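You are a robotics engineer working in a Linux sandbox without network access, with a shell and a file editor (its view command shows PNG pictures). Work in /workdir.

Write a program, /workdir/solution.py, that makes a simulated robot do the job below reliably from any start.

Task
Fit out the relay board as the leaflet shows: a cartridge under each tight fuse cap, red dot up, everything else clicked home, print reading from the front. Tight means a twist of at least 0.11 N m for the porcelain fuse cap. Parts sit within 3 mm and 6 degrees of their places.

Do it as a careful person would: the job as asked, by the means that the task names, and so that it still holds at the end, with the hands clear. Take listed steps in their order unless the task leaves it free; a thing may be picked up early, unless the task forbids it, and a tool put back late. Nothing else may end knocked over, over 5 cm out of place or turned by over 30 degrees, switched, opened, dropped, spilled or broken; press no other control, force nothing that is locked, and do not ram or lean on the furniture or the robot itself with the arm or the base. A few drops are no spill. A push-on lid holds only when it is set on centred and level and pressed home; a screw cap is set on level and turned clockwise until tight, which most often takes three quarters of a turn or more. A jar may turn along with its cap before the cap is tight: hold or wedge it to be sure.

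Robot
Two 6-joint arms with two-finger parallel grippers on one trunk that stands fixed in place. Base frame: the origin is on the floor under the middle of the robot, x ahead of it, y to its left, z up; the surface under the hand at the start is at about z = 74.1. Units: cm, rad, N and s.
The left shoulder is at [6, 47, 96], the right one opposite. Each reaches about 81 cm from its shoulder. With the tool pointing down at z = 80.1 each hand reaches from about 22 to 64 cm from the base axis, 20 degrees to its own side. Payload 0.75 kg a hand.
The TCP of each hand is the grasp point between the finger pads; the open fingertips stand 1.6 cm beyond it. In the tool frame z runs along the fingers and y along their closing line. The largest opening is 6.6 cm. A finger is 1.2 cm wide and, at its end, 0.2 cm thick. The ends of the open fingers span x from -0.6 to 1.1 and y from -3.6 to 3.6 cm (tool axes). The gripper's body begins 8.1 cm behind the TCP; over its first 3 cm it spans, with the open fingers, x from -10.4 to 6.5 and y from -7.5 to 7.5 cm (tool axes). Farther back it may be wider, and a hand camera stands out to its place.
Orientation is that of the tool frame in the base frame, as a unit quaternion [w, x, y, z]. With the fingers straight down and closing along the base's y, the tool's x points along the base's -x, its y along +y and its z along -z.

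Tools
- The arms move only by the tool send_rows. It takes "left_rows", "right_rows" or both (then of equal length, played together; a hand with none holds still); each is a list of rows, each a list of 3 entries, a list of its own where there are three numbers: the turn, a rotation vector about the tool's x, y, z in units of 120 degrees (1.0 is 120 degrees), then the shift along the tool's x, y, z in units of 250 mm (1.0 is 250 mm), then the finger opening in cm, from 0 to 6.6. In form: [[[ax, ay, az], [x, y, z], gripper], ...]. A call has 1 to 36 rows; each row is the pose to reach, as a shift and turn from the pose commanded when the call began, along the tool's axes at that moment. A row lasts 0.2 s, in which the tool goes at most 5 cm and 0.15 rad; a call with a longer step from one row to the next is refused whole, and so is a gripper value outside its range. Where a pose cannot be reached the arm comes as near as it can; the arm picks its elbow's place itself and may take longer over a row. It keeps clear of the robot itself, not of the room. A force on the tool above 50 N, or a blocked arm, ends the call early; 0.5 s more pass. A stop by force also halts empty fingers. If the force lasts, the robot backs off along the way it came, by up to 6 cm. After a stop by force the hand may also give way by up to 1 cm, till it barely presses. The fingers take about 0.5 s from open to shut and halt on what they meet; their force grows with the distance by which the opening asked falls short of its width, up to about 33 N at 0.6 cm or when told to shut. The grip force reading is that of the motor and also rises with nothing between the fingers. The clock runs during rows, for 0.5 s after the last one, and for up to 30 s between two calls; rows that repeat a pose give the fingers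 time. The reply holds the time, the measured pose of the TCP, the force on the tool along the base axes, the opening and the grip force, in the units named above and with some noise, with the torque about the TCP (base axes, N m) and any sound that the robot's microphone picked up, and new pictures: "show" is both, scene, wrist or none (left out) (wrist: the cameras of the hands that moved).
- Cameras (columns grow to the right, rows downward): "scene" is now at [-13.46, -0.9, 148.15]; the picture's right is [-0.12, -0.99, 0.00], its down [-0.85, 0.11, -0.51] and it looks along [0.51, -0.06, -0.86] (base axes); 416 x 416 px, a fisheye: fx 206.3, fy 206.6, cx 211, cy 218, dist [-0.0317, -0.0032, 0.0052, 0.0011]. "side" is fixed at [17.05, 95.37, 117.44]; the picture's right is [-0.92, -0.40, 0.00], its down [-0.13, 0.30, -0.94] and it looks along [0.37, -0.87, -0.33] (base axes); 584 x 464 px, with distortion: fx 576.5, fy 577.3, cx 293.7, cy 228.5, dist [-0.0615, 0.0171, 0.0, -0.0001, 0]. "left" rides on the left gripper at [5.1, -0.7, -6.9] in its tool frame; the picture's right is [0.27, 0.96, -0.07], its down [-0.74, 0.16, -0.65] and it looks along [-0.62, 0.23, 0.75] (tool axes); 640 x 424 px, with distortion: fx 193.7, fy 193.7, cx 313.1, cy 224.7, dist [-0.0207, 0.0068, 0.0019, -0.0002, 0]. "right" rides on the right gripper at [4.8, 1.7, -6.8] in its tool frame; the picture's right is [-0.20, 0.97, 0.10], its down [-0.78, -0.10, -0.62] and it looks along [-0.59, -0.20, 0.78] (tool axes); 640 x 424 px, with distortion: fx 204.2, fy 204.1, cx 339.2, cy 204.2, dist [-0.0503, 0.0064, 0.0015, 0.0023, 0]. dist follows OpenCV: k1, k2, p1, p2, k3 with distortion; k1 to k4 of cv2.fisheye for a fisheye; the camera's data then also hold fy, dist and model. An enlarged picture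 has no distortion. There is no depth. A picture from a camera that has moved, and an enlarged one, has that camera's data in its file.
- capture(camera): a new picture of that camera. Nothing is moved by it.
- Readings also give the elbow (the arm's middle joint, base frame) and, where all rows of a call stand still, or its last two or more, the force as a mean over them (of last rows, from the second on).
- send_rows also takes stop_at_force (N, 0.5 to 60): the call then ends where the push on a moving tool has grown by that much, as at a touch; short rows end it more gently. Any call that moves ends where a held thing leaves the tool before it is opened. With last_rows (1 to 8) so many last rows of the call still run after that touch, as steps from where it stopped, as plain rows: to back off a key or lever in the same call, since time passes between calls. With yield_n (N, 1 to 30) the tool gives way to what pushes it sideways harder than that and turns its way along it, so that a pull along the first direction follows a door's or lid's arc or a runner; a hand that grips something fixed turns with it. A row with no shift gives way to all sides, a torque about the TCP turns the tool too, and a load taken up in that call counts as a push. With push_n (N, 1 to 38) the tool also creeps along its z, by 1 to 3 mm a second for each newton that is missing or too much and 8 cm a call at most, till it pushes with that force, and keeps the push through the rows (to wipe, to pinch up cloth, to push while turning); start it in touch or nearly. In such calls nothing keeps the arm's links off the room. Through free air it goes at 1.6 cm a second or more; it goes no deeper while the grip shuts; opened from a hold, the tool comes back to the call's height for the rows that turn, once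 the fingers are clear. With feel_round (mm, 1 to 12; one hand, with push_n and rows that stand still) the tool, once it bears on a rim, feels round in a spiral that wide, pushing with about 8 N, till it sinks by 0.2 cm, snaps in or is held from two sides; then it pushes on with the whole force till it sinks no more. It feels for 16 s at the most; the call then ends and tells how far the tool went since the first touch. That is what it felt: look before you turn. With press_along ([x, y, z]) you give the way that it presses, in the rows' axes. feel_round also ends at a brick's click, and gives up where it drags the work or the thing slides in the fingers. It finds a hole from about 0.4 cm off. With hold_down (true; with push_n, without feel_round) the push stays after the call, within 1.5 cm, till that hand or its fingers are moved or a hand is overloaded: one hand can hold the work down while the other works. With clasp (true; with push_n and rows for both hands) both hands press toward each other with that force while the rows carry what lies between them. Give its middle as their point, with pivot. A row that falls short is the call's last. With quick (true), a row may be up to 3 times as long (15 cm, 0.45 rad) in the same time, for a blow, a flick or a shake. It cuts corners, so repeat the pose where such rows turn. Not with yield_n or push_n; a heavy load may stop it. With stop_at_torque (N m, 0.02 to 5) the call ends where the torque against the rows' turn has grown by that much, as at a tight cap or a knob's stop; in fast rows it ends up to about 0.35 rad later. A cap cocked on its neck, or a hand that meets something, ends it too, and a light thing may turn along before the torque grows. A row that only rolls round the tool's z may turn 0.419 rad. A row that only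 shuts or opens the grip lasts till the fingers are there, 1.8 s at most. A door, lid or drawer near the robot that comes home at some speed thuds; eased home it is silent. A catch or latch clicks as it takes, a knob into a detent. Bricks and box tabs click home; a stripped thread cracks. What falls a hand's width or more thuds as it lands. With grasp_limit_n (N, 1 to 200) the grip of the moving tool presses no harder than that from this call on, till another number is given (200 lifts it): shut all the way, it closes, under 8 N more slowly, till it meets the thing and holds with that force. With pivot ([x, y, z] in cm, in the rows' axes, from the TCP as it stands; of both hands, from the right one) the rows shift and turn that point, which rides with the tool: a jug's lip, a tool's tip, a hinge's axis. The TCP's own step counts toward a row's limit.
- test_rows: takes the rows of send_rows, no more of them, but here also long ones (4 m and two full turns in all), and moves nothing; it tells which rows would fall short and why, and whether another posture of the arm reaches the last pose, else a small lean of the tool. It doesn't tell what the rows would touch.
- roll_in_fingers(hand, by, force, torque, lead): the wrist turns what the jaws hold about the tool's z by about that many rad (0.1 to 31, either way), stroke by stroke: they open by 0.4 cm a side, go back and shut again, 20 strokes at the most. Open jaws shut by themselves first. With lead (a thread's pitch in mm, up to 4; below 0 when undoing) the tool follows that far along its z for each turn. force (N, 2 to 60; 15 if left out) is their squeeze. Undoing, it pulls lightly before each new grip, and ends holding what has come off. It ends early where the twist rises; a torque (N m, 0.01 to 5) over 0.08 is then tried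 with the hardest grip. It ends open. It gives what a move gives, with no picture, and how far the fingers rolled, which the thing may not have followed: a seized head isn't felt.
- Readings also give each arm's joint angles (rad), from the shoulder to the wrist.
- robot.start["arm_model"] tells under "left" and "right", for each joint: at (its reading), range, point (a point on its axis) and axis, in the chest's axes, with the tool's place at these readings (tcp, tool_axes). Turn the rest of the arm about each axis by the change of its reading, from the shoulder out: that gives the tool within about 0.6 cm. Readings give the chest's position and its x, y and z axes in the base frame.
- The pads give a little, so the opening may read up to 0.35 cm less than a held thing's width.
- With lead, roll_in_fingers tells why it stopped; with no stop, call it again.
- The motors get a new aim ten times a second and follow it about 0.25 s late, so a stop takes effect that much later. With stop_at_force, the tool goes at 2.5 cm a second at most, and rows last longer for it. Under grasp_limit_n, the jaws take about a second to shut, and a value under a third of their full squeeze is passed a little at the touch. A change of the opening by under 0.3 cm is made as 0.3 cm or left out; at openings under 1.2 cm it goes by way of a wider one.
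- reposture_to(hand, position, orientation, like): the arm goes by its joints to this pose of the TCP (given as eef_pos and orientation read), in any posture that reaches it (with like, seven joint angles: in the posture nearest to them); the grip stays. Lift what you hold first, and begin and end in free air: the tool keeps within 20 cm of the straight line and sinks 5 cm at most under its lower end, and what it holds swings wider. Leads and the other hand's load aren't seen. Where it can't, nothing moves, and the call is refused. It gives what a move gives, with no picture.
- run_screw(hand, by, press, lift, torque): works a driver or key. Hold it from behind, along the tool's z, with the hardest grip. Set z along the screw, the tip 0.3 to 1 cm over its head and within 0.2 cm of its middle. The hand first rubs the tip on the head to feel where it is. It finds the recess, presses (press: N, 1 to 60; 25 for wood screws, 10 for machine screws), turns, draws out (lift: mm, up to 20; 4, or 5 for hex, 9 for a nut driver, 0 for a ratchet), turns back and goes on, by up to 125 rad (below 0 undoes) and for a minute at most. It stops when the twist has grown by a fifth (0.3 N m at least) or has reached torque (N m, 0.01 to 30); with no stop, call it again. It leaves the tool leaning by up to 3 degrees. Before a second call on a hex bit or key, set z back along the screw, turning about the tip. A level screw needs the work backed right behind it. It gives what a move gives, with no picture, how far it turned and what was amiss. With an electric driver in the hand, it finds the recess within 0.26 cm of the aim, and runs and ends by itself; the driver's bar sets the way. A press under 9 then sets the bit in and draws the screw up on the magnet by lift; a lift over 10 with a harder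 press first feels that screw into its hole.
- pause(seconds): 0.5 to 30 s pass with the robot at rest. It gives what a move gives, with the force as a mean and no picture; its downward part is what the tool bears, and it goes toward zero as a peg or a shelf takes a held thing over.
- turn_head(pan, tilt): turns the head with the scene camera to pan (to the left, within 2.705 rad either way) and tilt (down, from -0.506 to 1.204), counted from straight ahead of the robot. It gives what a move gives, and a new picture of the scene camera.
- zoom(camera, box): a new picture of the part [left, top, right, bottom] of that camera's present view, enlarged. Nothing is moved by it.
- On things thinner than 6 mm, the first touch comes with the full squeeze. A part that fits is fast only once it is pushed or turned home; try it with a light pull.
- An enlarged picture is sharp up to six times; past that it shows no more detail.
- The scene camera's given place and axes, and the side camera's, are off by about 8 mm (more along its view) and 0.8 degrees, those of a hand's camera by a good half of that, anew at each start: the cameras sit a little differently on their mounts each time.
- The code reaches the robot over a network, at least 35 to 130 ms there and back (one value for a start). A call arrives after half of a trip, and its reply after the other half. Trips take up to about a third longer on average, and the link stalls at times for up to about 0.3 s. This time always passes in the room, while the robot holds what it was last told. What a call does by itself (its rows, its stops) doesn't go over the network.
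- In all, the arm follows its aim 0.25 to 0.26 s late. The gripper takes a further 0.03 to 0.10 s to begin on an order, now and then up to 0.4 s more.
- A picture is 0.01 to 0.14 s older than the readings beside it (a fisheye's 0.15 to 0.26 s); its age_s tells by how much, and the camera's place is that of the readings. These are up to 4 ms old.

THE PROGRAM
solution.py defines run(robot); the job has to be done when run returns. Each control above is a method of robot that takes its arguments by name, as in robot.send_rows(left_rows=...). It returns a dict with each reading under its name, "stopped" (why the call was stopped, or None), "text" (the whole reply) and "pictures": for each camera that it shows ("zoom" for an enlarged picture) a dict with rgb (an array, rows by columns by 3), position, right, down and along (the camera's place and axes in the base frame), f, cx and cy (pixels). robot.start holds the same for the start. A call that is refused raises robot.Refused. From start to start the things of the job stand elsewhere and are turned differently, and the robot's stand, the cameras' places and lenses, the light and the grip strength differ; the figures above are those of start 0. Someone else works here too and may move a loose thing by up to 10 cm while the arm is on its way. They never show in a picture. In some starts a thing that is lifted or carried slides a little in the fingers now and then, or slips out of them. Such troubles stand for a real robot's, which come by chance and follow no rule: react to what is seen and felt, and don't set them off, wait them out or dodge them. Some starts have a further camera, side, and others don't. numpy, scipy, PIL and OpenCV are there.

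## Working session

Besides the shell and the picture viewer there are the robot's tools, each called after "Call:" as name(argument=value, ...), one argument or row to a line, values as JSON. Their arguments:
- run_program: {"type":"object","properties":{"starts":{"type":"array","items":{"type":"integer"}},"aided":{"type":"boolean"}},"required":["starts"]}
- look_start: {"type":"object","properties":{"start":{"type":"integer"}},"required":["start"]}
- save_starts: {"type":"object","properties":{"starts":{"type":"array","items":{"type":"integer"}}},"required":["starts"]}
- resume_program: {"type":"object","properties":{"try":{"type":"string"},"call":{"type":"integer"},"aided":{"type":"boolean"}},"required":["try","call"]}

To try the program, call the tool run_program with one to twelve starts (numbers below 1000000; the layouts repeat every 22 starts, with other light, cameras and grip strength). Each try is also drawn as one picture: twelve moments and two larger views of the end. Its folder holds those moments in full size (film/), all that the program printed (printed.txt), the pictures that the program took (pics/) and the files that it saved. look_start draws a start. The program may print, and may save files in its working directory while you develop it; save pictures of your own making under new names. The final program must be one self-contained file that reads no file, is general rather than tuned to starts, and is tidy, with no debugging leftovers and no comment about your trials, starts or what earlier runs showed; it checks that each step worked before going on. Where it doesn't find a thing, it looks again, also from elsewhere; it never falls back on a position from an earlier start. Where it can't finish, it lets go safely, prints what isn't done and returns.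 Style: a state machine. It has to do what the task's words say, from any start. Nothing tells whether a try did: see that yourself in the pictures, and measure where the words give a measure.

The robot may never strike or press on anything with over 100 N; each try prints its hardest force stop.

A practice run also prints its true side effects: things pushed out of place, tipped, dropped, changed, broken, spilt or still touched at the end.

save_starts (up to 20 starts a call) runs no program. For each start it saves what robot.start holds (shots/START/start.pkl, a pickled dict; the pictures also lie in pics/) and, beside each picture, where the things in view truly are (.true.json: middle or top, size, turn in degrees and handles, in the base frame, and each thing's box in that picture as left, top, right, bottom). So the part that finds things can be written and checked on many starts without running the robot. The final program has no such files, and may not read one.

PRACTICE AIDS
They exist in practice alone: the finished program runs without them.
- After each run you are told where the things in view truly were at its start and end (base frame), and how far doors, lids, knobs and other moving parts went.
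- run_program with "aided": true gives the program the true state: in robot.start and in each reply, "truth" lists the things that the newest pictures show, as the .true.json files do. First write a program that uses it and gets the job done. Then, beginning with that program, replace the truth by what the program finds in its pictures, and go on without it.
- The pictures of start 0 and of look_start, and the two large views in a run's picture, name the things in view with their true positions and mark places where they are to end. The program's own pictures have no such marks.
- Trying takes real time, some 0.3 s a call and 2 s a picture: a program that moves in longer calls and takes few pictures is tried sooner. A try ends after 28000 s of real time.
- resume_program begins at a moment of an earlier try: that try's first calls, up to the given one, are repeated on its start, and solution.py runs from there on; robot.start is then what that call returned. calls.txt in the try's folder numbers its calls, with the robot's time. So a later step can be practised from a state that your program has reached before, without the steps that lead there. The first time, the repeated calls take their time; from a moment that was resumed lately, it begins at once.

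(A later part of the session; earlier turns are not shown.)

View /workdir/tmp/m.png

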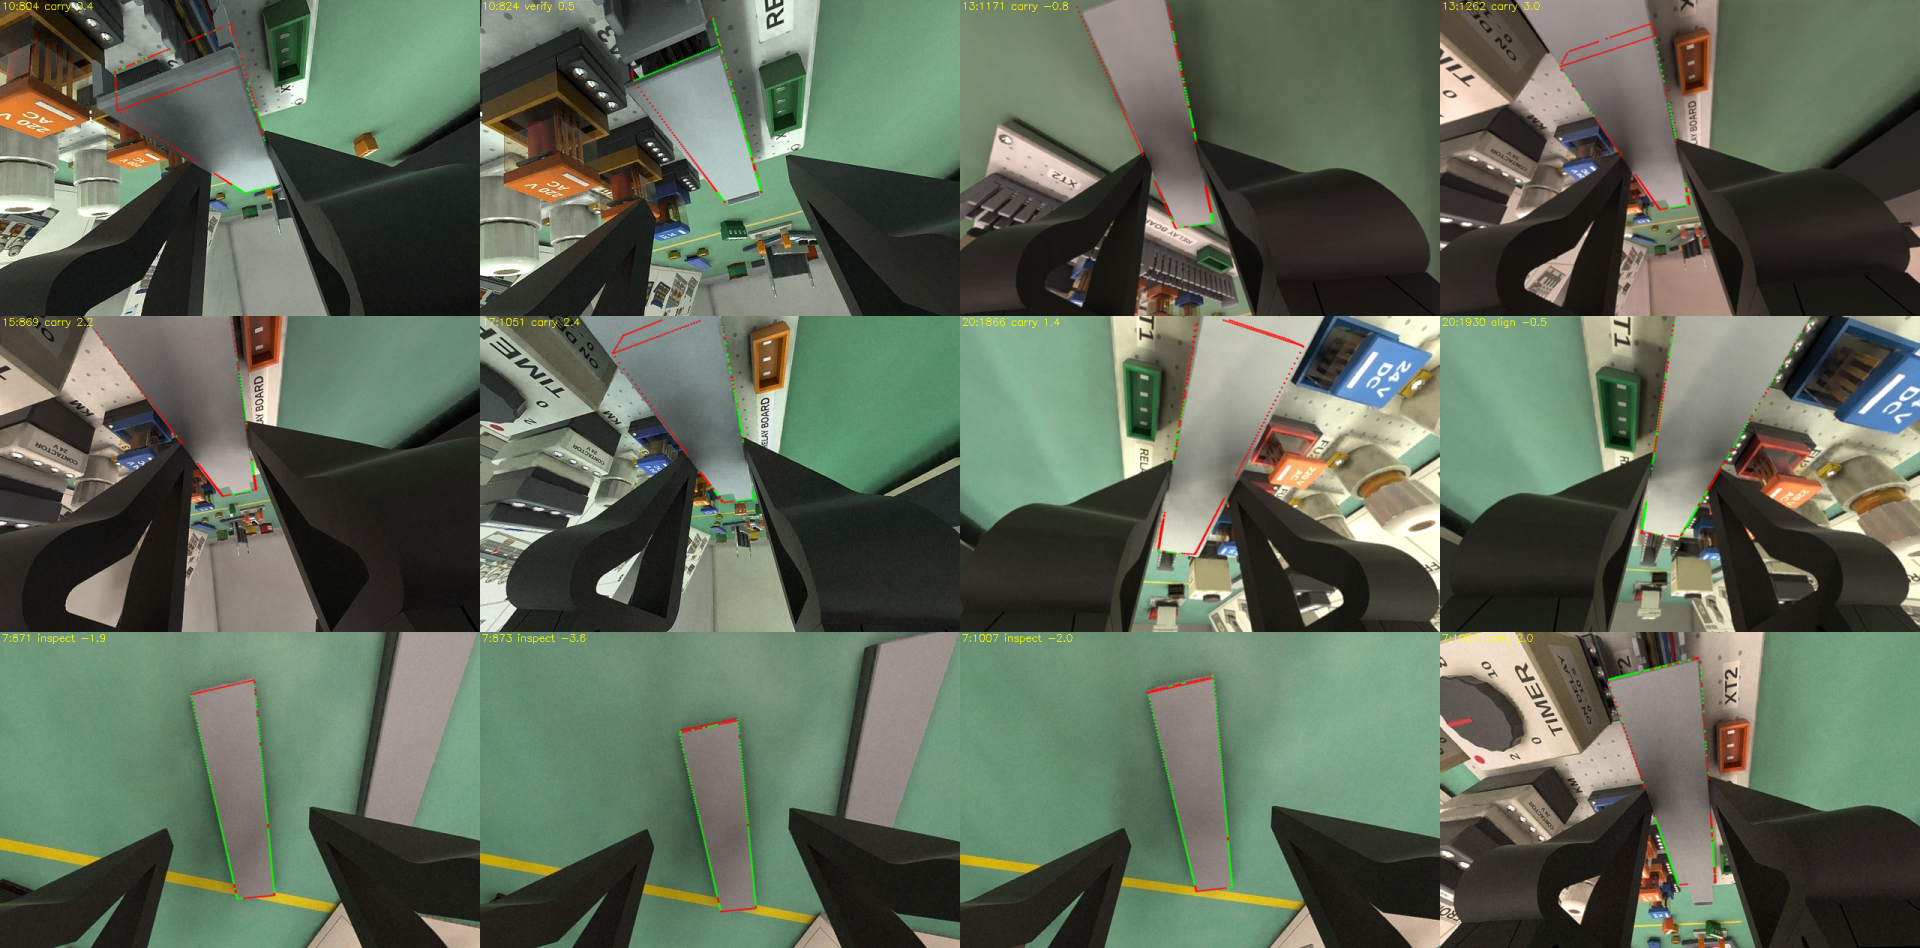

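```bash
cd /workdir && python - <<'E'
import sys;sys.path.insert(0,'dev')
from ed import *
# ---------------- arm
ed('e','''            self.read(reply)
            self.aim = batch[-1]
            self.sounds += reply["text"]
            if reply["stopped"] or "out of reach" in reply["text"]:
                self.lose_aim()
                raise Setback(reply["stopped"] or "the arm fell short")
''','''            self.read(reply)
            self.sounds += reply["text"]
            if reply["stopped"] or "out of reach" in reply["text"] and (batch != self.aim).any():
                self.lose_aim()
                raise Setback(reply["stopped"] or "the arm fell short")
            self.aim = batch[-1]
''')
ed('e','''    def grip(self, opening, **options):''','''    @property
    def has_snapped(self):
        return self.sounds.rfind("snap") > self.sounds.rfind("pop")

    def grip(self, opening, **options):''')
# ---------------- bench
edfun('f','Kind','''
@dataclasses.dataclass(eq=False)
class Kind:
    """A kind of part. Heights are those of its foot over the board's plate."""
    name: str
    make: object
    seats: list
    entry: float  # where it meets its socket
    home: float  # where it ends
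    stiff: float  # how much of the way to there takes force, at the most
    holds: list
    sides: int = 1  # in how many turns about its axis it is the same
    fastening: str = "click"
    shape: Shape = None

    @property
    def is_slender(self):
        return self.shape.radius > 6

    @property
    def is_round(self):
        return self.sides > 4

    def yaws(self, place, step):
        """The turns about the vertical that make a difference to a part in this pose."""
        return np.arange(0, 360 / (self.sides if abs(place[2, 2]) > 0.99 else 1), step) * DEG

    def rests(self):
        """How it can rest on the table: upright, on a side, on its top."""
        tips = [turn(y=np.pi / 2), turn(y=-np.pi / 2), turn(x=np.pi / 2), turn(x=-np.pi / 2)]
        tips = tips[:1] if self.is_round else tips[3:] if self.is_slender else tips
        tips = [tip @ pose(-self.shape.middle) for tip in (*tips, turn(x=np.pi))]
        return [np.eye(4)] + [shift(z=-apply(tip, self.shape.points)[:, 2].min()) @ tip for tip in tips]
''')
edfun('f','kit','''
def kit():
    """The kinds of parts in the leaflet's order."""
    relay_holds, cover_holds = by_faces(2.09, 2.69, 3.1), by_faces(14.2, 3.09, 1.25, along=(0, -1.5, 1.5))[::4]
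    return [
        Kind("fuse cartridge", cartridge_shape, FUSE_SEATS[::-1], 1.9, 0.8, 1.3, [Hold(0, 2.1, 0, 4.2)], 24, "friction"),
        Kind("fuse cap", cap_shape, FUSE_SEATS[::-1], 5.8, 2.3, THREAD_LENGTH, [Hold(0, 3.36, 0, 2.9)], 24, "thread"),
        Kind("contact block", contact_block_shape, [CONTACTOR_SEAT], 6.9, 6.2, 0.4,
             by_faces(4.37, 4.5, 1.6, 2.3, 3.0) + by_corners(4.38, 1.93, 3.55)),
        Kind("timer", timer_shape, TIMER_SEATS, 2.1, 1.0, 0.65, by_faces(3.96, 4.96, 4.9, 4.0)),
        Kind("blue relay", lambda: relay_shape(BLUE), RELAY_SEATS[::3], 1.9, 1.0, 0.6, relay_holds),
        Kind("orange relay", lambda: relay_shape(ORANGE), RELAY_SEATS[1:3], 1.9, 1.0, 0.6, relay_holds),
        Kind("duct cover", cover_shape, COVER_SEATS, 3.4, 1.95, 0.22, cover_holds, 2),
        Kind("green terminal block", lambda: terminal_shape(4, GREEN), TERMINAL_SEATS[:1], 1.4, 0.4, 0.6,
             by_faces(4.04, 1.78, 2.3)),
        Kind("orange terminal block", lambda: terminal_shape(3, ORANGE), TERMINAL_SEATS[1:], 1.4, 0.4, 0.6,
             by_faces(3.04, 1.78, 2.3)),
    ]
''')
ed('f','LIKELY, CERTAIN = 1.0, 1.22\n','''CERTAIN = 1.22
CELLS, CELL_RADIUS = list(itertools.product(range(27, 80, 14), range(-33, 55, 14))), 10
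''')
edfun('f','recognise','''
def recognise(view, kind, place, reach, others, may_lean=False):
    """Looks for a part near a pose, at any turn about the vertical: the score (up to 2) and pose of the best match."""
    shape = kind.shape
    density = min(view.focal / norm((place - view.camera)[:3, 3]), 45 / shape.radius)
    yaws = kind.yaws(place, 7.5 if kind.is_slender else 15)

    def match(guess, reaches, shifts=(0.5, 0.5, 0.01), turns=(0.1, 0.1, 10 if len(yaws) > 1 else 0.1)):
        near = view.towards(apply(guess, shape.middle), density, shape.radius + 1.5)
        fit, share = fit_edges([near], shape, guess, guess, spread(shifts, turns, shape.level(guess)), others, reaches)
        return share + locate(view, shape, fit, 0.3, [0], others, density)[0][0], fit

    sectors = np.array_split(yaws - yaws[len(yaws) // 2], 4 if yaws[-1] > np.pi else 1)
    matches = [match(locate(view, shape, place, reach, sector, others, 0.6 * density)[0][1], (4, 2)) for sector in sectors]
    score, place = max(match(place, (8, 4, 2)), *matches, key=first)
    if kind.is_slender and may_lean:
        score, place = match(slide_to_ends(view, shape, place, others), (4, 2))
    if may_lean and score < 1.45:
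        leans = [shape.turned(place, x * DEG, y * DEG) for x, y in itertools.product((-20, 0, 20), repeat=2)]
        leaning = max((match(lean, (8, 5, 3, 2), 0.6, 10) for lean in leans), key=first)
        return leaning if leaning[0] > score + 0.15 else (score, place)
    return score, place


def redness(view, place, shape):
    """How red the middle of a part's top is."""
    red, green, _ = np.log(sample(view.rgb, view.pixels(apply(place, disc(0.2, shape.high[2])))[None])[0].T + 12)
    return (red - green).max()
''')
edfun('b','spun','''
    def turned(self, place, x=0.0, y=0.0, z=0.0):
        """A pose of the shape, turned about the base's axes through its middle."""
        return place @ self.level(place) @ turn(x, y, z) @ inv(self.level(place))
''')
ed('d','shape.spun(place, yaw)','shape.turned(place, z=yaw)')
ed('a','import itertools\n','import itertools\nimport operator\n')
ed('a','norm = np.linalg.norm\n','norm = np.linalg.norm\nfirst, second = operator.itemgetter(0), operator.itemgetter(1)\n')
edfun('f','find_parts','''
    def find_parts(self, views, kind, spots, reach, leads, fingers=None):
        """Searches around some poses for parts of one kind that are not accounted for, following so many leads."""
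        def is_free(place):
            core = apply(place, shape.middle + (shape.points - shape.middle) * 0.5)
            return Obstacles(self.scene(), self.table).clearance(core) > -0.3 or any(
                norm((place - self.on_board(seat, kind.home))[:3, 3]) < 1.5 for seat in self.open_seats(kind))

        def is_new(place):
            return all(norm((place - other)[:3, 3]) > 2.5 or norm((place - other)[2]) > 0.5 for other in places)

        shape, matches, places = kind.shape, [], []
        others = [fingers, *self.scene()] if fingers else self.things()
        step, density = (12, 2.5) if kind.is_slender else (20 if fingers else 45, 4.5)
        for spot in spots:
            view = best_view(views, spot[:3, 3])
            if view.inside(view.pixels(spot[:3, 3]), -60):
                matches += locate(view, shape, spot, reach, kind.yaws(spot, step), others, density, most=2 + leads // 5)
        for _, place in sorted(matches, key=first, reverse=True):
            if len(places) < leads and is_new(place) and is_free(place):
                places.append(place)
        found = sorted((recognise(best_view(views, place[:3, 3]), kind, place, 0.6 * shape.radius, others)
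                        for place in places), key=first, reverse=True)
        if fingers:
            found = [recognise(views[0], kind, place, 1, others, True) for score, place in found[:3] if score > 0.7]
        for score, place in sorted(found, key=first, reverse=True):
            if score > CERTAIN and self.missing(kind) and is_free(place) and all(
                    norm(apply(place, shape.middle) - part.middle) > 1.5 for part in self.parts if part.kind is kind):
                self.parts.append(Part(kind, place))
        return found
''')
edfun('f','review','''
    def take_stock(self, views):
        """Forgets the parts that are no longer at their place on the mat, and finds those that stand on it."""
        for part in [part for part in self.parts if self.off_board(part.middle) > 0]:
            score, part.place = recognise(best_view(views, part.middle), part.kind, part.place, 1.5, self.scene(part))
            if score < CERTAIN:
                self.parts.remove(part)
        spots = [shift(x, y, self.table) for x, y in CELLS if self.off_board((x, y, self.table)) > -7]
        for leads, kind in itertools.product((8, 30), self.kinds):
            if self.missing(kind):
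                self.find_parts(views, kind, spots, CELL_RADIUS, leads)
        self.map = view = from_above(views, self.table)
        if not self.bare_map:
            bare = cv2.inpaint(view.rgb.astype(np.uint8), covered(view, self.things()).view(np.uint8), 3, cv2.INPAINT_TELEA)
            self.bare_map = View(bare, view.focal, view.centre, view.camera)
        self.map_clutter()

    def changes(self):
        """Where the bench looks otherwise than it should: for each patch, the points at which a part may lie."""
        change = np.log(self.map.rgb + 12) - np.log(self.bare_map.rgb + 12)
        change -= np.median(change, (0, 1))
        differs = (norm(np.diff(change), axis=2) > 0.22) | (np.abs(change.mean(2)) > 0.35)
        differs &= ~covered(self.map, [TRUNK, *self.things()])
        patches = cv2.dilate(cv2.erode(differs.view(np.uint8), np.ones((3, 3))), np.ones((7, 7)))
        _, _, sizes, middles = cv2.connectedComponentsWithStats(patches)
        for index in 1 + np.argsort(-sizes[1:, cv2.CC_STAT_AREA])[:5]:
            points = [self.map.onto(middles[index], (0, 0, self.table + 1.3 + level)) - (0, 0, 1.3)
                      for level in (0, 1.3, 2.8, 4.3)]
            yield [point for point in points if point is points[0] or self.off_board(point) < 2]

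    def open_seats(self, kind):
        return [seat for seat in kind.seats if not any(part.kind is kind and part.seat == seat for part in self.parts)]
''')
ed('f','self.first_map, self.clutter = None, []','self.map, self.bare_map, self.clutter = None, None, []')
ed('f','def map_clutter(self, view):','def map_clutter(self):')
ed('f','''        self.first_map = self.first_map or view
        known = covered(view, [(self.board_shape, self.board), *(part.thing for part in self.parts if not part.seat)])
        foreign = (view.off_mat() & self.first_map.off_mat() & ~known)''','''        view, loose = self.map, [part.thing for part in self.parts if not part.seat]
        known = covered(view, [TRUNK, (self.board_shape, self.board), *loose])
        foreign = (view.off_mat() & self.bare_map.off_mat() & ~known)''')
ed('f','(Drawing(view, [TRUNK, *things]).owner >= 0).astype(np.uint8)','(Drawing(view, things).owner >= 0).view(np.uint8)')
ed('f','max(matches, key=lambda match: match[0])[1], spread(4','max(matches, key=first)[1], spread(4')
ed('f','key=lambda fit: fit[1])','key=second)')
# ---------------- planning
edfun('g','grasps_of','''
def grasps_of(holds, tilts, arms, scale):
    """All grasps at some holds. Those from which the camera sees the part's side cost least."""
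    return [Grasp(arm, turn(z=hold.yaw * DEG) @ hand_pose((hold.along * scale, 0, hold.height * scale), 0, tilt) @ pose(-PAD),
                  hold.width * scale, hold.cost + ((tilt - 10) / (35 if tilt > 10 else 20)) ** 2 + max(hold.width - 4.5, 0))
            for arm, hold, tilt in itertools.product(arms, holds, tilts)]


def righting_grasps(part, arms, scale):
    """Grasps on a fallen part that are half way between its present top and the next."""
    heights = (part.kind.holds[0].height, part.kind.shape.middle[2] / scale)
    holds = [dataclasses.replace(hold, along=along, height=height)
             for hold, along, height in itertools.product(part.kind.holds[:4], (0, -0.5, 0.5), heights)]
    tilts = np.outer((-1, 1), np.arange(25, 66, 10) + 90 * (part.place[2, 2] < -0.7)).ravel()
    return [dataclasses.replace(grasp, cost=2 * norm(apply(grasp.pose, PAD)[:2]) + max(grasp.width - 4.5, 0))
            for grasp in grasps_of(holds, tilts, arms, scale)]
''')
edfun('g','stroke_range','''
def stroke_range(grasp, place, obstacles):
    """The cost of screwing a cap with this grasp, and the turns about its axis that a stroke goes from and to."""
    yaws = np.arange(0, 360, 5) * DEG
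    strains = [strain(grasp.arm, place @ turn(z=yaw) @ grasp.pose, grasp.width + 2 * FINGER_ROOM, obstacles)
               for yaw in yaws] * 2
    return min((max(strains[end:end + steps + 1]) + 60 / steps, yaws[end] + yaws[steps], yaws[end])
               for end in range(len(yaws)) for steps in range(4, 25))
''')
edfun('g','free_spots','''
def free_spots(kind, rests, obstacles):
    """Poses in which a part can be set down in front of the board."""
    outline = lattice(kind.shape.low, kind.shape.high, 1.5)
    spots = [pose((x, y, obstacles.table), (0, 0, yaw)) @ rest
             for (x, y), rest in itertools.product(STAGING_SPOTS, rests) for yaw in kind.yaws(rest, 30)]
    return [spot for spot in spots if obstacles.clearance(apply(shift(z=1.5) @ spot, outline)) > 1.2]
''')
edfun('g','plan_drag','''
def plan_drag(arms, part, obstacles):
    """Hooking the fingertips over the far edge of a flat part and drawing it within reach; None if that is no help."""
    arm = min(arms, key=lambda arm: norm(arm.shoulder - part.middle))
    inward, shape = (arm.shoulder - part.middle) * [1, 1, 0], part.kind.shape
    if norm(inward) < 56.5:
        return None
    outline = apply(shift(z=1.5) @ part.place, lattice(shape.low - (0, 0, 0.7), shape.high, 1.0))
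    ways = [apply(turn(z=veer), unit(inward)) * (norm(inward) - 53.5) / np.cos(1.2 * veer)
            for veer in np.array([0, -12, 12, -24, 24]) * DEG]
    way = max(ways, key=lambda way: min(obstacles.clearance(outline + share * way, 0.7) for share in (0.25, 0.5, 0.75, 1)))
    edge = (shape.high[:2] / np.maximum(np.abs(unit(inward) @ part.place[:3, :2]), 0.01)).min()
    bearing, moves = np.arctan2(-inward[1], -inward[0]) / DEG, []
    for (rank, beyond), tilt in itertools.product(enumerate((1.0, 0.6, 0.3, -edge)), range(10, 61, 2)):
        top = part.middle + shape.middle - unit(inward) * (edge + beyond)
        start, end = (hand_pose(point, bearing, lean) @ shift(-FINGER[-1][2], 0, -FINGER[-1][0])
                      for point, lean in ((top, tilt), (top + way, max(tilt - 1.5 * norm(way), 10))))
        touch = Grasp(arm, inv(part.place) @ start, 2.5, 10 + 2 * rank ** 2 + (tilt / 20) ** 2)
        cost = sum(strain(arm, between(start, end, share), touch.width, obstacles) for share in np.linspace(0, 1, 5))
        moves.append(Move(part, touch, np.eye(4), end @ inv(touch.pose), touch.cost + cost, "drag"))
    return min((move for move in moves if np.isfinite(move.cost)), key=lambda move: move.cost, default=None)
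''')
edfun('g','plan_move','''
def plan_move(bench, arms, part, seat):
    """The best next move of a part: to its seat, or to a spot from which it can be taken anew."""
    kind, obstacles, home = part.kind, bench.obstacles(part), bench.on_board(seat, part.kind.home)

    def best(options, place):
        """The cheapest of some rated grasps, with the strain at one more pose added."""
        rated = [(cost, grasp, spin, *rate(grasp, kind, place, obstacles)) for cost, grasp, spin in options]
        cost, grasp, spin, more, end = min(rated, key=lambda option: option[0] + option[3])
        return Move(part, grasp, spin, place @ end, cost + more)

    def ranked(ratings):
        return sorted(((grasp.cost + cost, grasp, spin) for grasp, (cost, spin) in zip(grasps, ratings)), key=first)

    if lean_of(part.place) > 25 * DEG:
        grasps = righting_grasps(part, arms, bench.scale)
        picks = ranked(rate(grasp, kind, part.place, obstacles) for grasp in grasps)[:30]
        spots = free_spots(kind, kind.rests()[1:-1] if part.place[2, 2] < -0.7 else kind.rests()[:1], obstacles)
        return min((best(picks, spot) for spot in spots), key=lambda move: move.cost, default=None)

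    grasps = grasps_of(kind.holds, range(-70, 71, 5), arms, bench.scale)
    picks = [rate(grasp, kind, part.place, obstacles) for grasp in grasps]
    if kind.fastening == "thread":
        ends = [(cost, turn(z=start)) for cost, start, _ in (stroke_range(grasp, home, obstacles) for grasp in grasps)]
    else:
        ends = [rate(grasp, kind, home, obstacles) for grasp in grasps]
    is_in_seat = norm((part.place - home)[:2, 3]) < 0.5
    if kind.is_round and is_in_seat:
        picks = [(cost, turn(z=yaw_of(inv(part.place) @ home)) @ spin) for cost, spin in ends]
    moves = [Move(part, grasp, pick[1], home @ end[1], grasp.cost + pick[0] / 2 + end[0], "fit")
             for grasp, pick, end in zip(grasps, picks, ends)]
    picks, ends = ranked(picks)[:16], ranked(ends)[:6]
    if kind.is_slender and picks[0][0] > 4.5 and (drag := plan_drag(arms, part, obstacles)):
        return drag
    detour = 3.0
    if min(move.cost for move in moves) > detour + ends[0][0] + picks[0][0] / 2 and not is_in_seat:
        for spot in free_spots(kind, kind.rests()[:1], obstacles):
            move = best(picks, spot)
            move.cost = detour + move.cost / 2 + best(ends, spot).cost
            moves.append(move)
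    return min(moves, key=lambda move: move.cost)


def plan_look(arms, point, obstacles):
    """The cost, the arm and the tool's pose for a look at a point from above."""
    tools = [(tilt, hand_pose(point, yaw, tilt) @ shift(-3, 0, -15))
             for yaw, tilt in itertools.product(range(-90, 91, 30), range(0, 46, 15))]
    return min(((strain(arm, tool, OPEN, obstacles) + tilt / 10 + norm(arm.shoulder - point) / 50, arm, tool)
                for arm in arms for tilt, tool in tools), key=first)
''')
ed('g','key=lambda option: option[0])[1]','key=first)[1]')
# ---------------- job
edfun('h','measure_hold','''
    def measure_hold(self):
        """Finds how the part sits in the fingers: as before, or slid down and swung about the pads."""
        arm, part, shape = self.arm, self.move.part, self.move.part.kind.shape
        if not self.is_holding():
            raise Setback(f"the {part.kind.name} is not in the fingers")
        guess, pads = arm.tool @ self.hold, inv(self.hold) @ pose(PAD)
        view, others = arm.look(apply(guess, shape.middle), shape.radius + 1), self.surroundings(part)
        view = view if part.kind.is_slender else view.reduced(2)
        kept = fit_edges([view], shape, guess, guess, spread(0.03, (0.15, 0.3, 0.3), pads), others, (6, 3))
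        doubt = spread((0.4, 0.03, 0.4), (0.3, 8, 0.3), pads)
        fits = [fit_edges([view], shape, guess, guess, doubt, others, (24, 12, 6, 3))]
        if kept[1] < 0.45:
            slides = [shift(z=-drop) @ guess @ pads @ turn(y=swing * DEG) @ inv(pads)
                      for drop, swing in itertools.product((0.1, 0.4, 0.8), (-14, -7, 0, 7, 14))]
            fits += [fit_edges([view], shape, slide, guess, doubt, others, (10, 5, 3)) for slide in slides]
        slid = max(fits, key=second)
        self.fits = kept[1], slid[1]
        part.place, share = slid if slid[1] > kept[1] + 0.12 else kept
        self.hold = inv(arm.tool) @ part.place
        return share
''')
edfun('h','is_entered','''
    @property
    def stiff(self):
        """How far over its goal the part may come to a stand when it is well in its socket."""
        return self.move.part.kind.stiff * self.bench.scale

    def is_in_socket(self):
        miss = self.arm.error(self.tool_for(0), self.hold[:3, 3])
        return self.move.purpose == "fit" and norm(miss[:2]) < 0.5 and -miss[2] < self.stiff + 0.2
''')
edfun('h','bring','''
    def bring(self, height):
        """Takes the part to a height over its goal; what it has to go sideways, it goes at the higher end."""
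        arm, goal, rise = self.arm, self.tool_for(height), height - self.height()
        corner = shift(z=rise) @ arm.tool if rise > 0 else shift(z=-rise) @ goal
        arm.follow(arm.line(arm.tool, corner) + arm.line(corner, goal), 0.3)
        arm.settle(goal, self.hold[:3, 3], 0.15)

    def open_round(self, tool):
        """Opens the fingers as far from the part as there is room beside it."""
        width, obstacles = self.move.grasp.width, self.bench.obstacles(self.move.part)
        gaps = [(obstacles.clearance(apply(tool, finger_points(round(width + 2 * gap, 1))), gap) + 0.2 * gap, gap)
                for gap in np.linspace(FINGER_ROOM, 1, 5)]
        self.arm.grip(width + 2 * max(gaps)[1])

    def shut(self, force):
        for _ in range(2):
            self.arm.grip(0, grasp_limit_n=force)
            if self.is_holding():
                return
        raise Setback(f"the {self.move.part.kind.name} is not between the fingers")
''')
edfun('h','survey','''
    def survey(self):
        bench = self.bench
        for arm in self.arms:
            self.park(arm)
        self.views = views = [self.head.look((x, y, bench.table), 10) for x in (62, 36) for y in (42, 24, 6, -12, -30)]
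        bench.anchor(views)
        bench.take_stock(views)
        return self.choose

    def search(self):
        """Looks for a missing part with the hand cameras: where the bench has changed, then all over it."""
        bench, missing = self.bench, self.bench.missing(self.wanted)
        areas = [(points, 4) for points in bench.changes()]
        areas += [([np.r_[cell, bench.table]], CELL_RADIUS) for cell in sorted(CELLS, key=second)]
        for points, reach in areas:
            cost, arm, tool = plan_look(self.arms, np.mean(points, 0), bench.obstacles())
            if np.isinf(cost) or reach == CELL_RADIUS and bench.missing(self.wanted) < missing:
                continue
            arm.opening = OPEN
            self.travel(arm, tool)
            view = arm.look(np.mean(points, 0), reach + 5)
            for kind in filter(bench.missing, bench.kinds):
                spots = [pose(point) @ rest for point in points for rest in kind.rests()]
                bench.find_parts([view], kind, spots, reach, 6 + 2 * len(points), arm.fingers())
            if not any(map(bench.missing, bench.kinds)):
                break
        bench.map_clutter()
        return self.choose
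''')
ed('h','''    def open_seats(self):
        return [(kind, seat) for kind in self.bench.kinds for seat in kind.seats
                if not any(part.kind is kind and part.seat == seat for part in self.bench.parts)]

''','')
ed('h','''    # ----- states
''','''    def open_seats(self):
        return [(kind, seat) for kind in self.bench.kinds for seat in self.bench.open_seats(kind)]

    # ----- states
''')
edfun('h','choose','''
    def choose(self):
        """Plans the next move for the first open seat. A loose part on the board goes before those on the mat."""
        bench = self.bench
        for kind, seat in self.open_seats():
            self.attempts[kind, seat] += 1
            is_empty = kind.fastening == "thread" and not any(part.seat == seat for part in bench.parts)
            if self.attempts[kind, seat] > ATTEMPTS or is_empty:
                continue
            moves = [plan_move(bench, self.arms, part, seat) for part in bench.parts if part.kind is kind and not part.seat]
            moves = [move for move in moves if move and np.isfinite(move.cost)]
            self.wanted, self.seat = kind, seat
            if moves:
                self.move = min(moves, key=lambda move: (bench.off_board(move.part.middle) > 0, move.cost))
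                return self.inspect
            self.attempts[kind, seat] += 4
            return self.search if bench.missing(kind) else self.survey
        return self.finish
''')
edfun('h','inspect','''
    def inspect(self):
        """Looks at the part from just before it: it may not be where it was."""
        part, grasp, arm, shape = self.move.part, self.move.grasp, self.move.grasp.arm, self.move.part.kind.shape
        arm.opening = OPEN
        self.travel(arm, part.place @ self.move.spin @ grasp.pose @ shift(z=-HOVER))
        view, others = arm.look(part.middle, 1.4 * shape.radius + 1.5), self.surroundings(part)
        score, place = recognise(view, part.kind, part.place, 2, others, True)
        doubt = spread((0.3, 0.3, 0.04), (0.3, 0.3, 3), shape.level(place))
        place, share = fit_edges([view], shape, place, place, doubt, others, (6, 3))
        if score < CERTAIN and (share < 0.5 or self.bench.off_board(part.middle) > 0):
            self.bench.parts.remove(part)
            return self.survey
        if part.kind.make is cartridge_shape and (inv(place) @ view.camera)[2, 3] > shape.high[2] + 2:
            if redness(view, place, shape) < 0.2:
                place = place @ pose(2 * shape.middle, (np.pi, 0, 0))
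        change, part.place = inv(part.place) @ place, place
        if norm(change[:3, 3]) > 0.8 or norm(to_vector(change)[3:]) > 7 * DEG:
            return self.choose
        return self.drag if self.move.purpose == "drag" else self.take
''')
edfun('h','take','''
    def take(self):
        arm, grasp = self.arm, self.move.grasp
        tool = self.move.part.place @ self.move.spin @ grasp.pose
        self.open_round(tool)
        arm.settle(tool @ shift(z=-2.6), PAD, 0.15)
        arm.settle(tool, PAD, 0.08, 0.13)
        self.hold, self.correction, self.misses, arm.sounds = inv(grasp.pose), np.eye(4), 0, ""
        self.shut(FULL_GRIP)
        missed = inv(arm.tool) @ tool
        self.hold = pose(apply(missed, PAD) * [1, 0, 1], (0, to_vector(missed)[4], 0)) @ inv(grasp.pose @ pose(PAD))
        return self.fasten if self.is_in_socket() else self.carry
''')
edfun('h','carry','''
    def carry(self):
        self.travel(self.arm, self.tool_for(self.entry + 3))
        self.measure_hold()
        return self.align if self.move.purpose == "fit" else self.set_down
''')
edfun('h','set_down','''
    def set_down(self):
        self.bring(0.8)
        self.measure_hold()
        self.arm.move(self.tool_for(-0.15), 0.15, free=False)
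        self.push(1)
        return self.release
''')
edfun('h','put_aside','''
    def put_aside(self):
        """The part cannot be fitted as it is held: it goes to a free spot, to be taken anew."""
        part, kind, obstacles = self.move.part, self.move.part.kind, self.bench.obstacles(self.move.part)
        grasp = dataclasses.replace(self.move.grasp, pose=inv(self.hold))
        spots = [(*rate(grasp, kind, shift(z=0.5) @ spot, obstacles), spot) for spot in free_spots(kind, kind.rests(), obstacles)]
        cost, spin, spot = min(spots, key=lambda option: option[0] + 20 * lean_of(option[2]))
        self.move, self.correction = Move(part, grasp, spin, spot @ spin, cost), np.eye(4)
        return self.carry
''')
edfun('h','align','''
    def align(self):
        arm, grasp, obstacles = self.arm, self.move.grasp, self.bench.obstacles(self.move.part)
        if self.misses > 2 or np.isinf(strain(arm, arm.within_reach(self.tool_for(0.4), 0.6), grasp.width, obstacles)):
            return self.put_aside
        self.misses += 1
        self.bring(self.entry + 0.7)
        if self.measure_hold() < 0.25:
            return self.put_aside
        self.correction = self.measure_board()
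        arm.settle(self.tool_for(self.entry + 0.55), self.hold[:3, 3])
        return self.insert
''')
edfun('h','insert','''
    def insert(self):
        self.arm.sounds = ""
        self.arm.move(self.tool_for(self.entry - 0.65), 0.15, free=False)
        if self.height() > self.entry - 0.27:
            self.push(5)
        if self.height() > max(self.entry - 0.27, self.stiff):
            return self.align
        if self.height() > self.stiff + 0.1:
            self.arm.move(self.tool_for(self.stiff - 0.15), 0.15, free=False)
        return self.fasten
''')
edfun('h','fasten','''
    def fasten(self):
        self.is_fast = False
        return self.screw if self.move.part.kind.fastening == "thread" else self.press
''')
edfun('h','press','''
    def press(self):
        """Presses harder step by step, and once more when the part is home. One that jams is lifted and set anew."""
        arm, clicks = self.arm, self.move.part.kind.fastening == "click"
        for force in (8, 15, 22, 29, 35):
            was_fast = self.is_fast
            self.push(force)
            self.is_fast = arm.has_snapped if clicks else self.height() < 0.2
            if was_fast or norm(arm.force) > 41 or force > 8 and not self.is_fast and self.height() > self.stiff:
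                break
        self.push(0)
        self.is_fast |= arm.has_snapped or self.misses != 1 and abs(self.height()) < 0.12
        return self.release if self.is_fast else self.align
''')
edfun('h','screw','''
    def screw(self):
        """Turns the cap stroke by stroke, till the fingers slip on it at well over the torque asked for."""
        arm, grasp = self.arm, self.move.grasp
        _, start, end = stroke_range(grasp, self.move.goal, self.bench.obstacles(self.move.part))
        self.push(3)
        if not self.is_in_socket():
            return self.align
        top, lead = self.height(), THREAD_LENGTH * self.bench.scale / (2 * np.pi * THREAD_TURNS)
        yaws, turned, idle, twists = np.linspace(start, end, 16), 0.0, [0.08], []

        def tool(yaw, angle):
            return shift(z=max(top - lead * angle, 0)) @ self.correction @ self.move.goal @ turn(z=yaw) @ inv(self.hold)

        def sweep(yaws, angles):
            arm.follow([arm.reach(tool(*step)) for step in zip(yaws, angles)], 0.9, free=False)
            return arm.torque[2]

        while len(twists) < 8 and sum(twist > 1.8 * TIGHT for twist in twists) < 2:
            if turned:
                arm.grip(grasp.width + 2.5 * FINGER_ROOM)
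                self.hold = inv(grasp.pose)
                sweep(yaws[::-1], np.full(len(yaws), turned))
                arm.settle(tool(start, turned), PAD, 0.15, 0.25)
            self.shut(TWISTING_GRIPS[len(twists) // 2])
            angles = turned + start - yaws
            turned = angles[-1]
            if lead * turned < top and idle[-1] < np.median(idle) + TIGHT:
                idle.append(sweep(yaws, angles))
            else:
                twists.append(max(map(sweep, np.split(yaws, 4), np.split(angles, 4))) - np.median(idle))
        self.twists = np.round(idle, 2), np.round(twists, 2), turned / DEG, top
        self.is_fast = max(twists) > 1.4 * TIGHT
        return self.release
''')
edfun('h','release','''
    def release(self):
        """Opens, takes back what the hand has sprung aside, and draws the fingers off."""
        arm, tool = self.arm, self.arm.tool
        self.move.part.place, self.hold = self.move.goal, None
        self.open_round(tool)
        arm.settle(tool, PAD, 0.15, 0.6)
        arm.move(tool @ shift(z=-HOVER + 1), free=False)
        return self.verify if self.move.purpose == "fit" else self.choose
''')
edfun('h','verify','''
    def verify(self):
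        """Measures the part in its seat, now that the fingers have let go."""
        arm, part, shape = self.arm, self.move.part, self.move.part.kind.shape
        arm.grip(arm.opening + 1.5)
        home = self.measure_board() @ part.place
        view, others = arm.look(part.middle, shape.radius + 1.5), self.surroundings(part)
        view = view if part.kind.is_slender else view.reduced(2)
        fits = [fit_edges([view], shape, guess, guess, spread((0.03, 0.03, 0.2), (0.4, 0.4, 1.5)), others, (8, 4))
                for guess in (home, shift(z=0.35) @ home)]
        place, share = max(fits, key=lambda fit: fit[1] - 0.15 * fit[0][2, 3])
        error = to_vector(inv(home) @ place)
        self.verdict = error * np.repeat([10, 57], 3), share, self.is_fast
        is_fast = self.is_fast and (arm.has_snapped or "pop" not in arm.sounds)
        if is_fast and share > 0.35 and norm(error[:2]) < 0.25 and error[2] < 0.22 and norm(error[3:]) < 5 * DEG:
            part.seat = self.seat
        else:
            part.place = part.place @ from_vector(error)
        return self.choose
''')
edfun('h','recover','''
    def recover(self):
        """Gets the hand free, with the part unless that is in its socket, and takes stock."""
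        arm, self.setbacks = self.arm, self.setbacks + 1
        if self.setbacks > SETBACKS + 4:
            return self.report
        if self.hold is not None and self.is_in_socket():
            self.move.part.place, self.hold = shift(z=self.height()) @ self.move.goal, None
        elif self.hold is not None and not self.is_holding():
            self.bench.parts.remove(self.move.part)
            self.hold = None
        elif self.hold is not None and self.setbacks >= SETBACKS:
            return self.let_go
        if self.hold is None:
            arm.grip(arm.width + 2 * FINGER_ROOM)
        if arm.tool[2, 3] < self.bench.table + 14:
            arm.move(shift(z=4) @ arm.tool, free=False)
        if not arm.aim_known:
            arm.find_aim()
        return self.put_aside if self.hold is not None else self.survey if self.setbacks < SETBACKS else self.finish

    def let_go(self):
        """Lowers a part that cannot be put anywhere till it touches down; `recover` then opens the fingers."""
        arm, self.hold = self.arm, None
        arm.send(arm.line(arm.tool, shift(z=self.bench.table + 2 - arm.tool[2, 3]) @ arm.tool), stop_at_force=15)
        return self.recover
''')
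ed('h','''        self.arm, self.move, self.hold, self.setbacks = self.arms[0], None, None, 0
''','''        self.arm, self.setbacks = self.arms[0], 0
        self.wanted = self.seat = self.move = None
        self.hold = None  # the pose of the part in the tool's axes
        self.correction, self.misses, self.is_fast = np.eye(4), 0, False
''')
# dev layer
ed('dev/dbg.py',"pack(b.first_map)","pack(b.bare_map)")
ed('dev/dbg.py',"board_shape first_map clutter","board_shape first_map bare_map map clutter")
ed('dev/dbg.py',"j.bench.first_map=View","j.bench.map=j.bench.bare_map=View")
ed('dev/dbg.py',"""def recognise(v,k,P,reach,o):
    r=_rec(v,k,P,reach,o)
    if norm((P-v.camera)[:3,3])<22: log('  seen',r[0],v6(inv(P)@r[1]))""","""def recognise(v,k,P,reach,o,lean=False):
    r=_rec(v,k,P,reach,o,lean)
    if lean: log('  seen' if reach>1 else '  cand '+k.name,r[0],v6(inv(P)@r[1]),'lean %.0f'%(lean_of(r[1])/DEG),*([apply(r[1],k.shape.middle)] if reach==1 else []))""")
ed('dev/dbg.py',"JOB=[];","""_red=redness
def redness(*a):
    r=_red(*a);log('  red',r);return r
JOB=[];""")
E
sed -i 's/self\.misses/self.tries/g' src/h_job.py
python dev/build.py dev/dbg.py; cat > tmp/i4.py <<'E'
import sys;sys.path.insert(0,'dev')
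from lib import *
S=module('h');R=[];ims=[]
for run in sorted(os.path.basename(r) for r in glob.glob('runs/01[79]*')):
    L=open(f'runs/{run}/log.txt').read().split('\n');st=[(int(l.split()[0][1:]),l.split()[3]) for l in L if l.startswith('#')];D=snaps(run,S)
    for d in D:
        if hasattr(d,'view') and d.cur is not None and d.parts[d.cur][0]==0 and [s for n,s in st if n<d.n][-1]=='inspect':
            b=bench_of(d,S);p=b.parts[d.cur];v=d.get();s,P=S.recognise(v,p.kind,p.place,2,[(S.fingers_shape(d.width),d.tool),*b.scene(p)],True)
            if s>1.1: R.append((round(float(S.redness(v,P,p.kind.shape)),2),run[9:],d.n,round(float(s),2),round(S.lean_of(P)*57)))
    T=[d for d in D if hasattr(d,'tiles')]
    if run[:3]=='019' and run[9:] in('7','8','15','18','19','20'):
        b=bench_of(T[0],S);v=S.from_above(T[0].get(),b.table);b.bare_map=S.View(cv2.inpaint(v.rgb.astype(np.uint8),S.covered(v,b.things()).view(np.uint8),3,cv2.INPAINT_TELEA),v.focal,v.centre,v.camera)
        b=bench_of(T[-1],S);b.map=S.from_above(T[-1].get(),b.table);im=b.map.rgb.copy()
        for i,pts in enumerate(b.changes()): u=b.map.pixels(pts[0]+(0,0,1.3)).astype(int).tolist();cv2.circle(im,u,14,(255,0,255),1);cv2.putText(im,str(i),(u[0]+12,u[1]),0,.5,(255,0,255))
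        cv2.putText(im,run,(3,12),0,.5,(255,255,0));ims.append(im)
print(sorted(R)[:6],sorted(R,key=lambda r:-r[4])[:4]);mont(ims,6)
E
python tmp/i4.py
```

```text
[(0.57, '2', 1532, 1.55, 0), (0.63, '2', 1738, 1.71, 0), (0.64, '8', 54, 1.43, 0), (0.66, '12', 124, 1.76, 0), (0.66, '2', 1684, 1.66, 0), (0.67, '2', 1386, 1.6, 0)] [(0.75, '2', 91, 1.68, 1), (0.72, '2', 133, 1.71, 1), (0.68, '2', 1168, 1.57, 1), (0.7, '2', 1281, 1.6, 1)]
```

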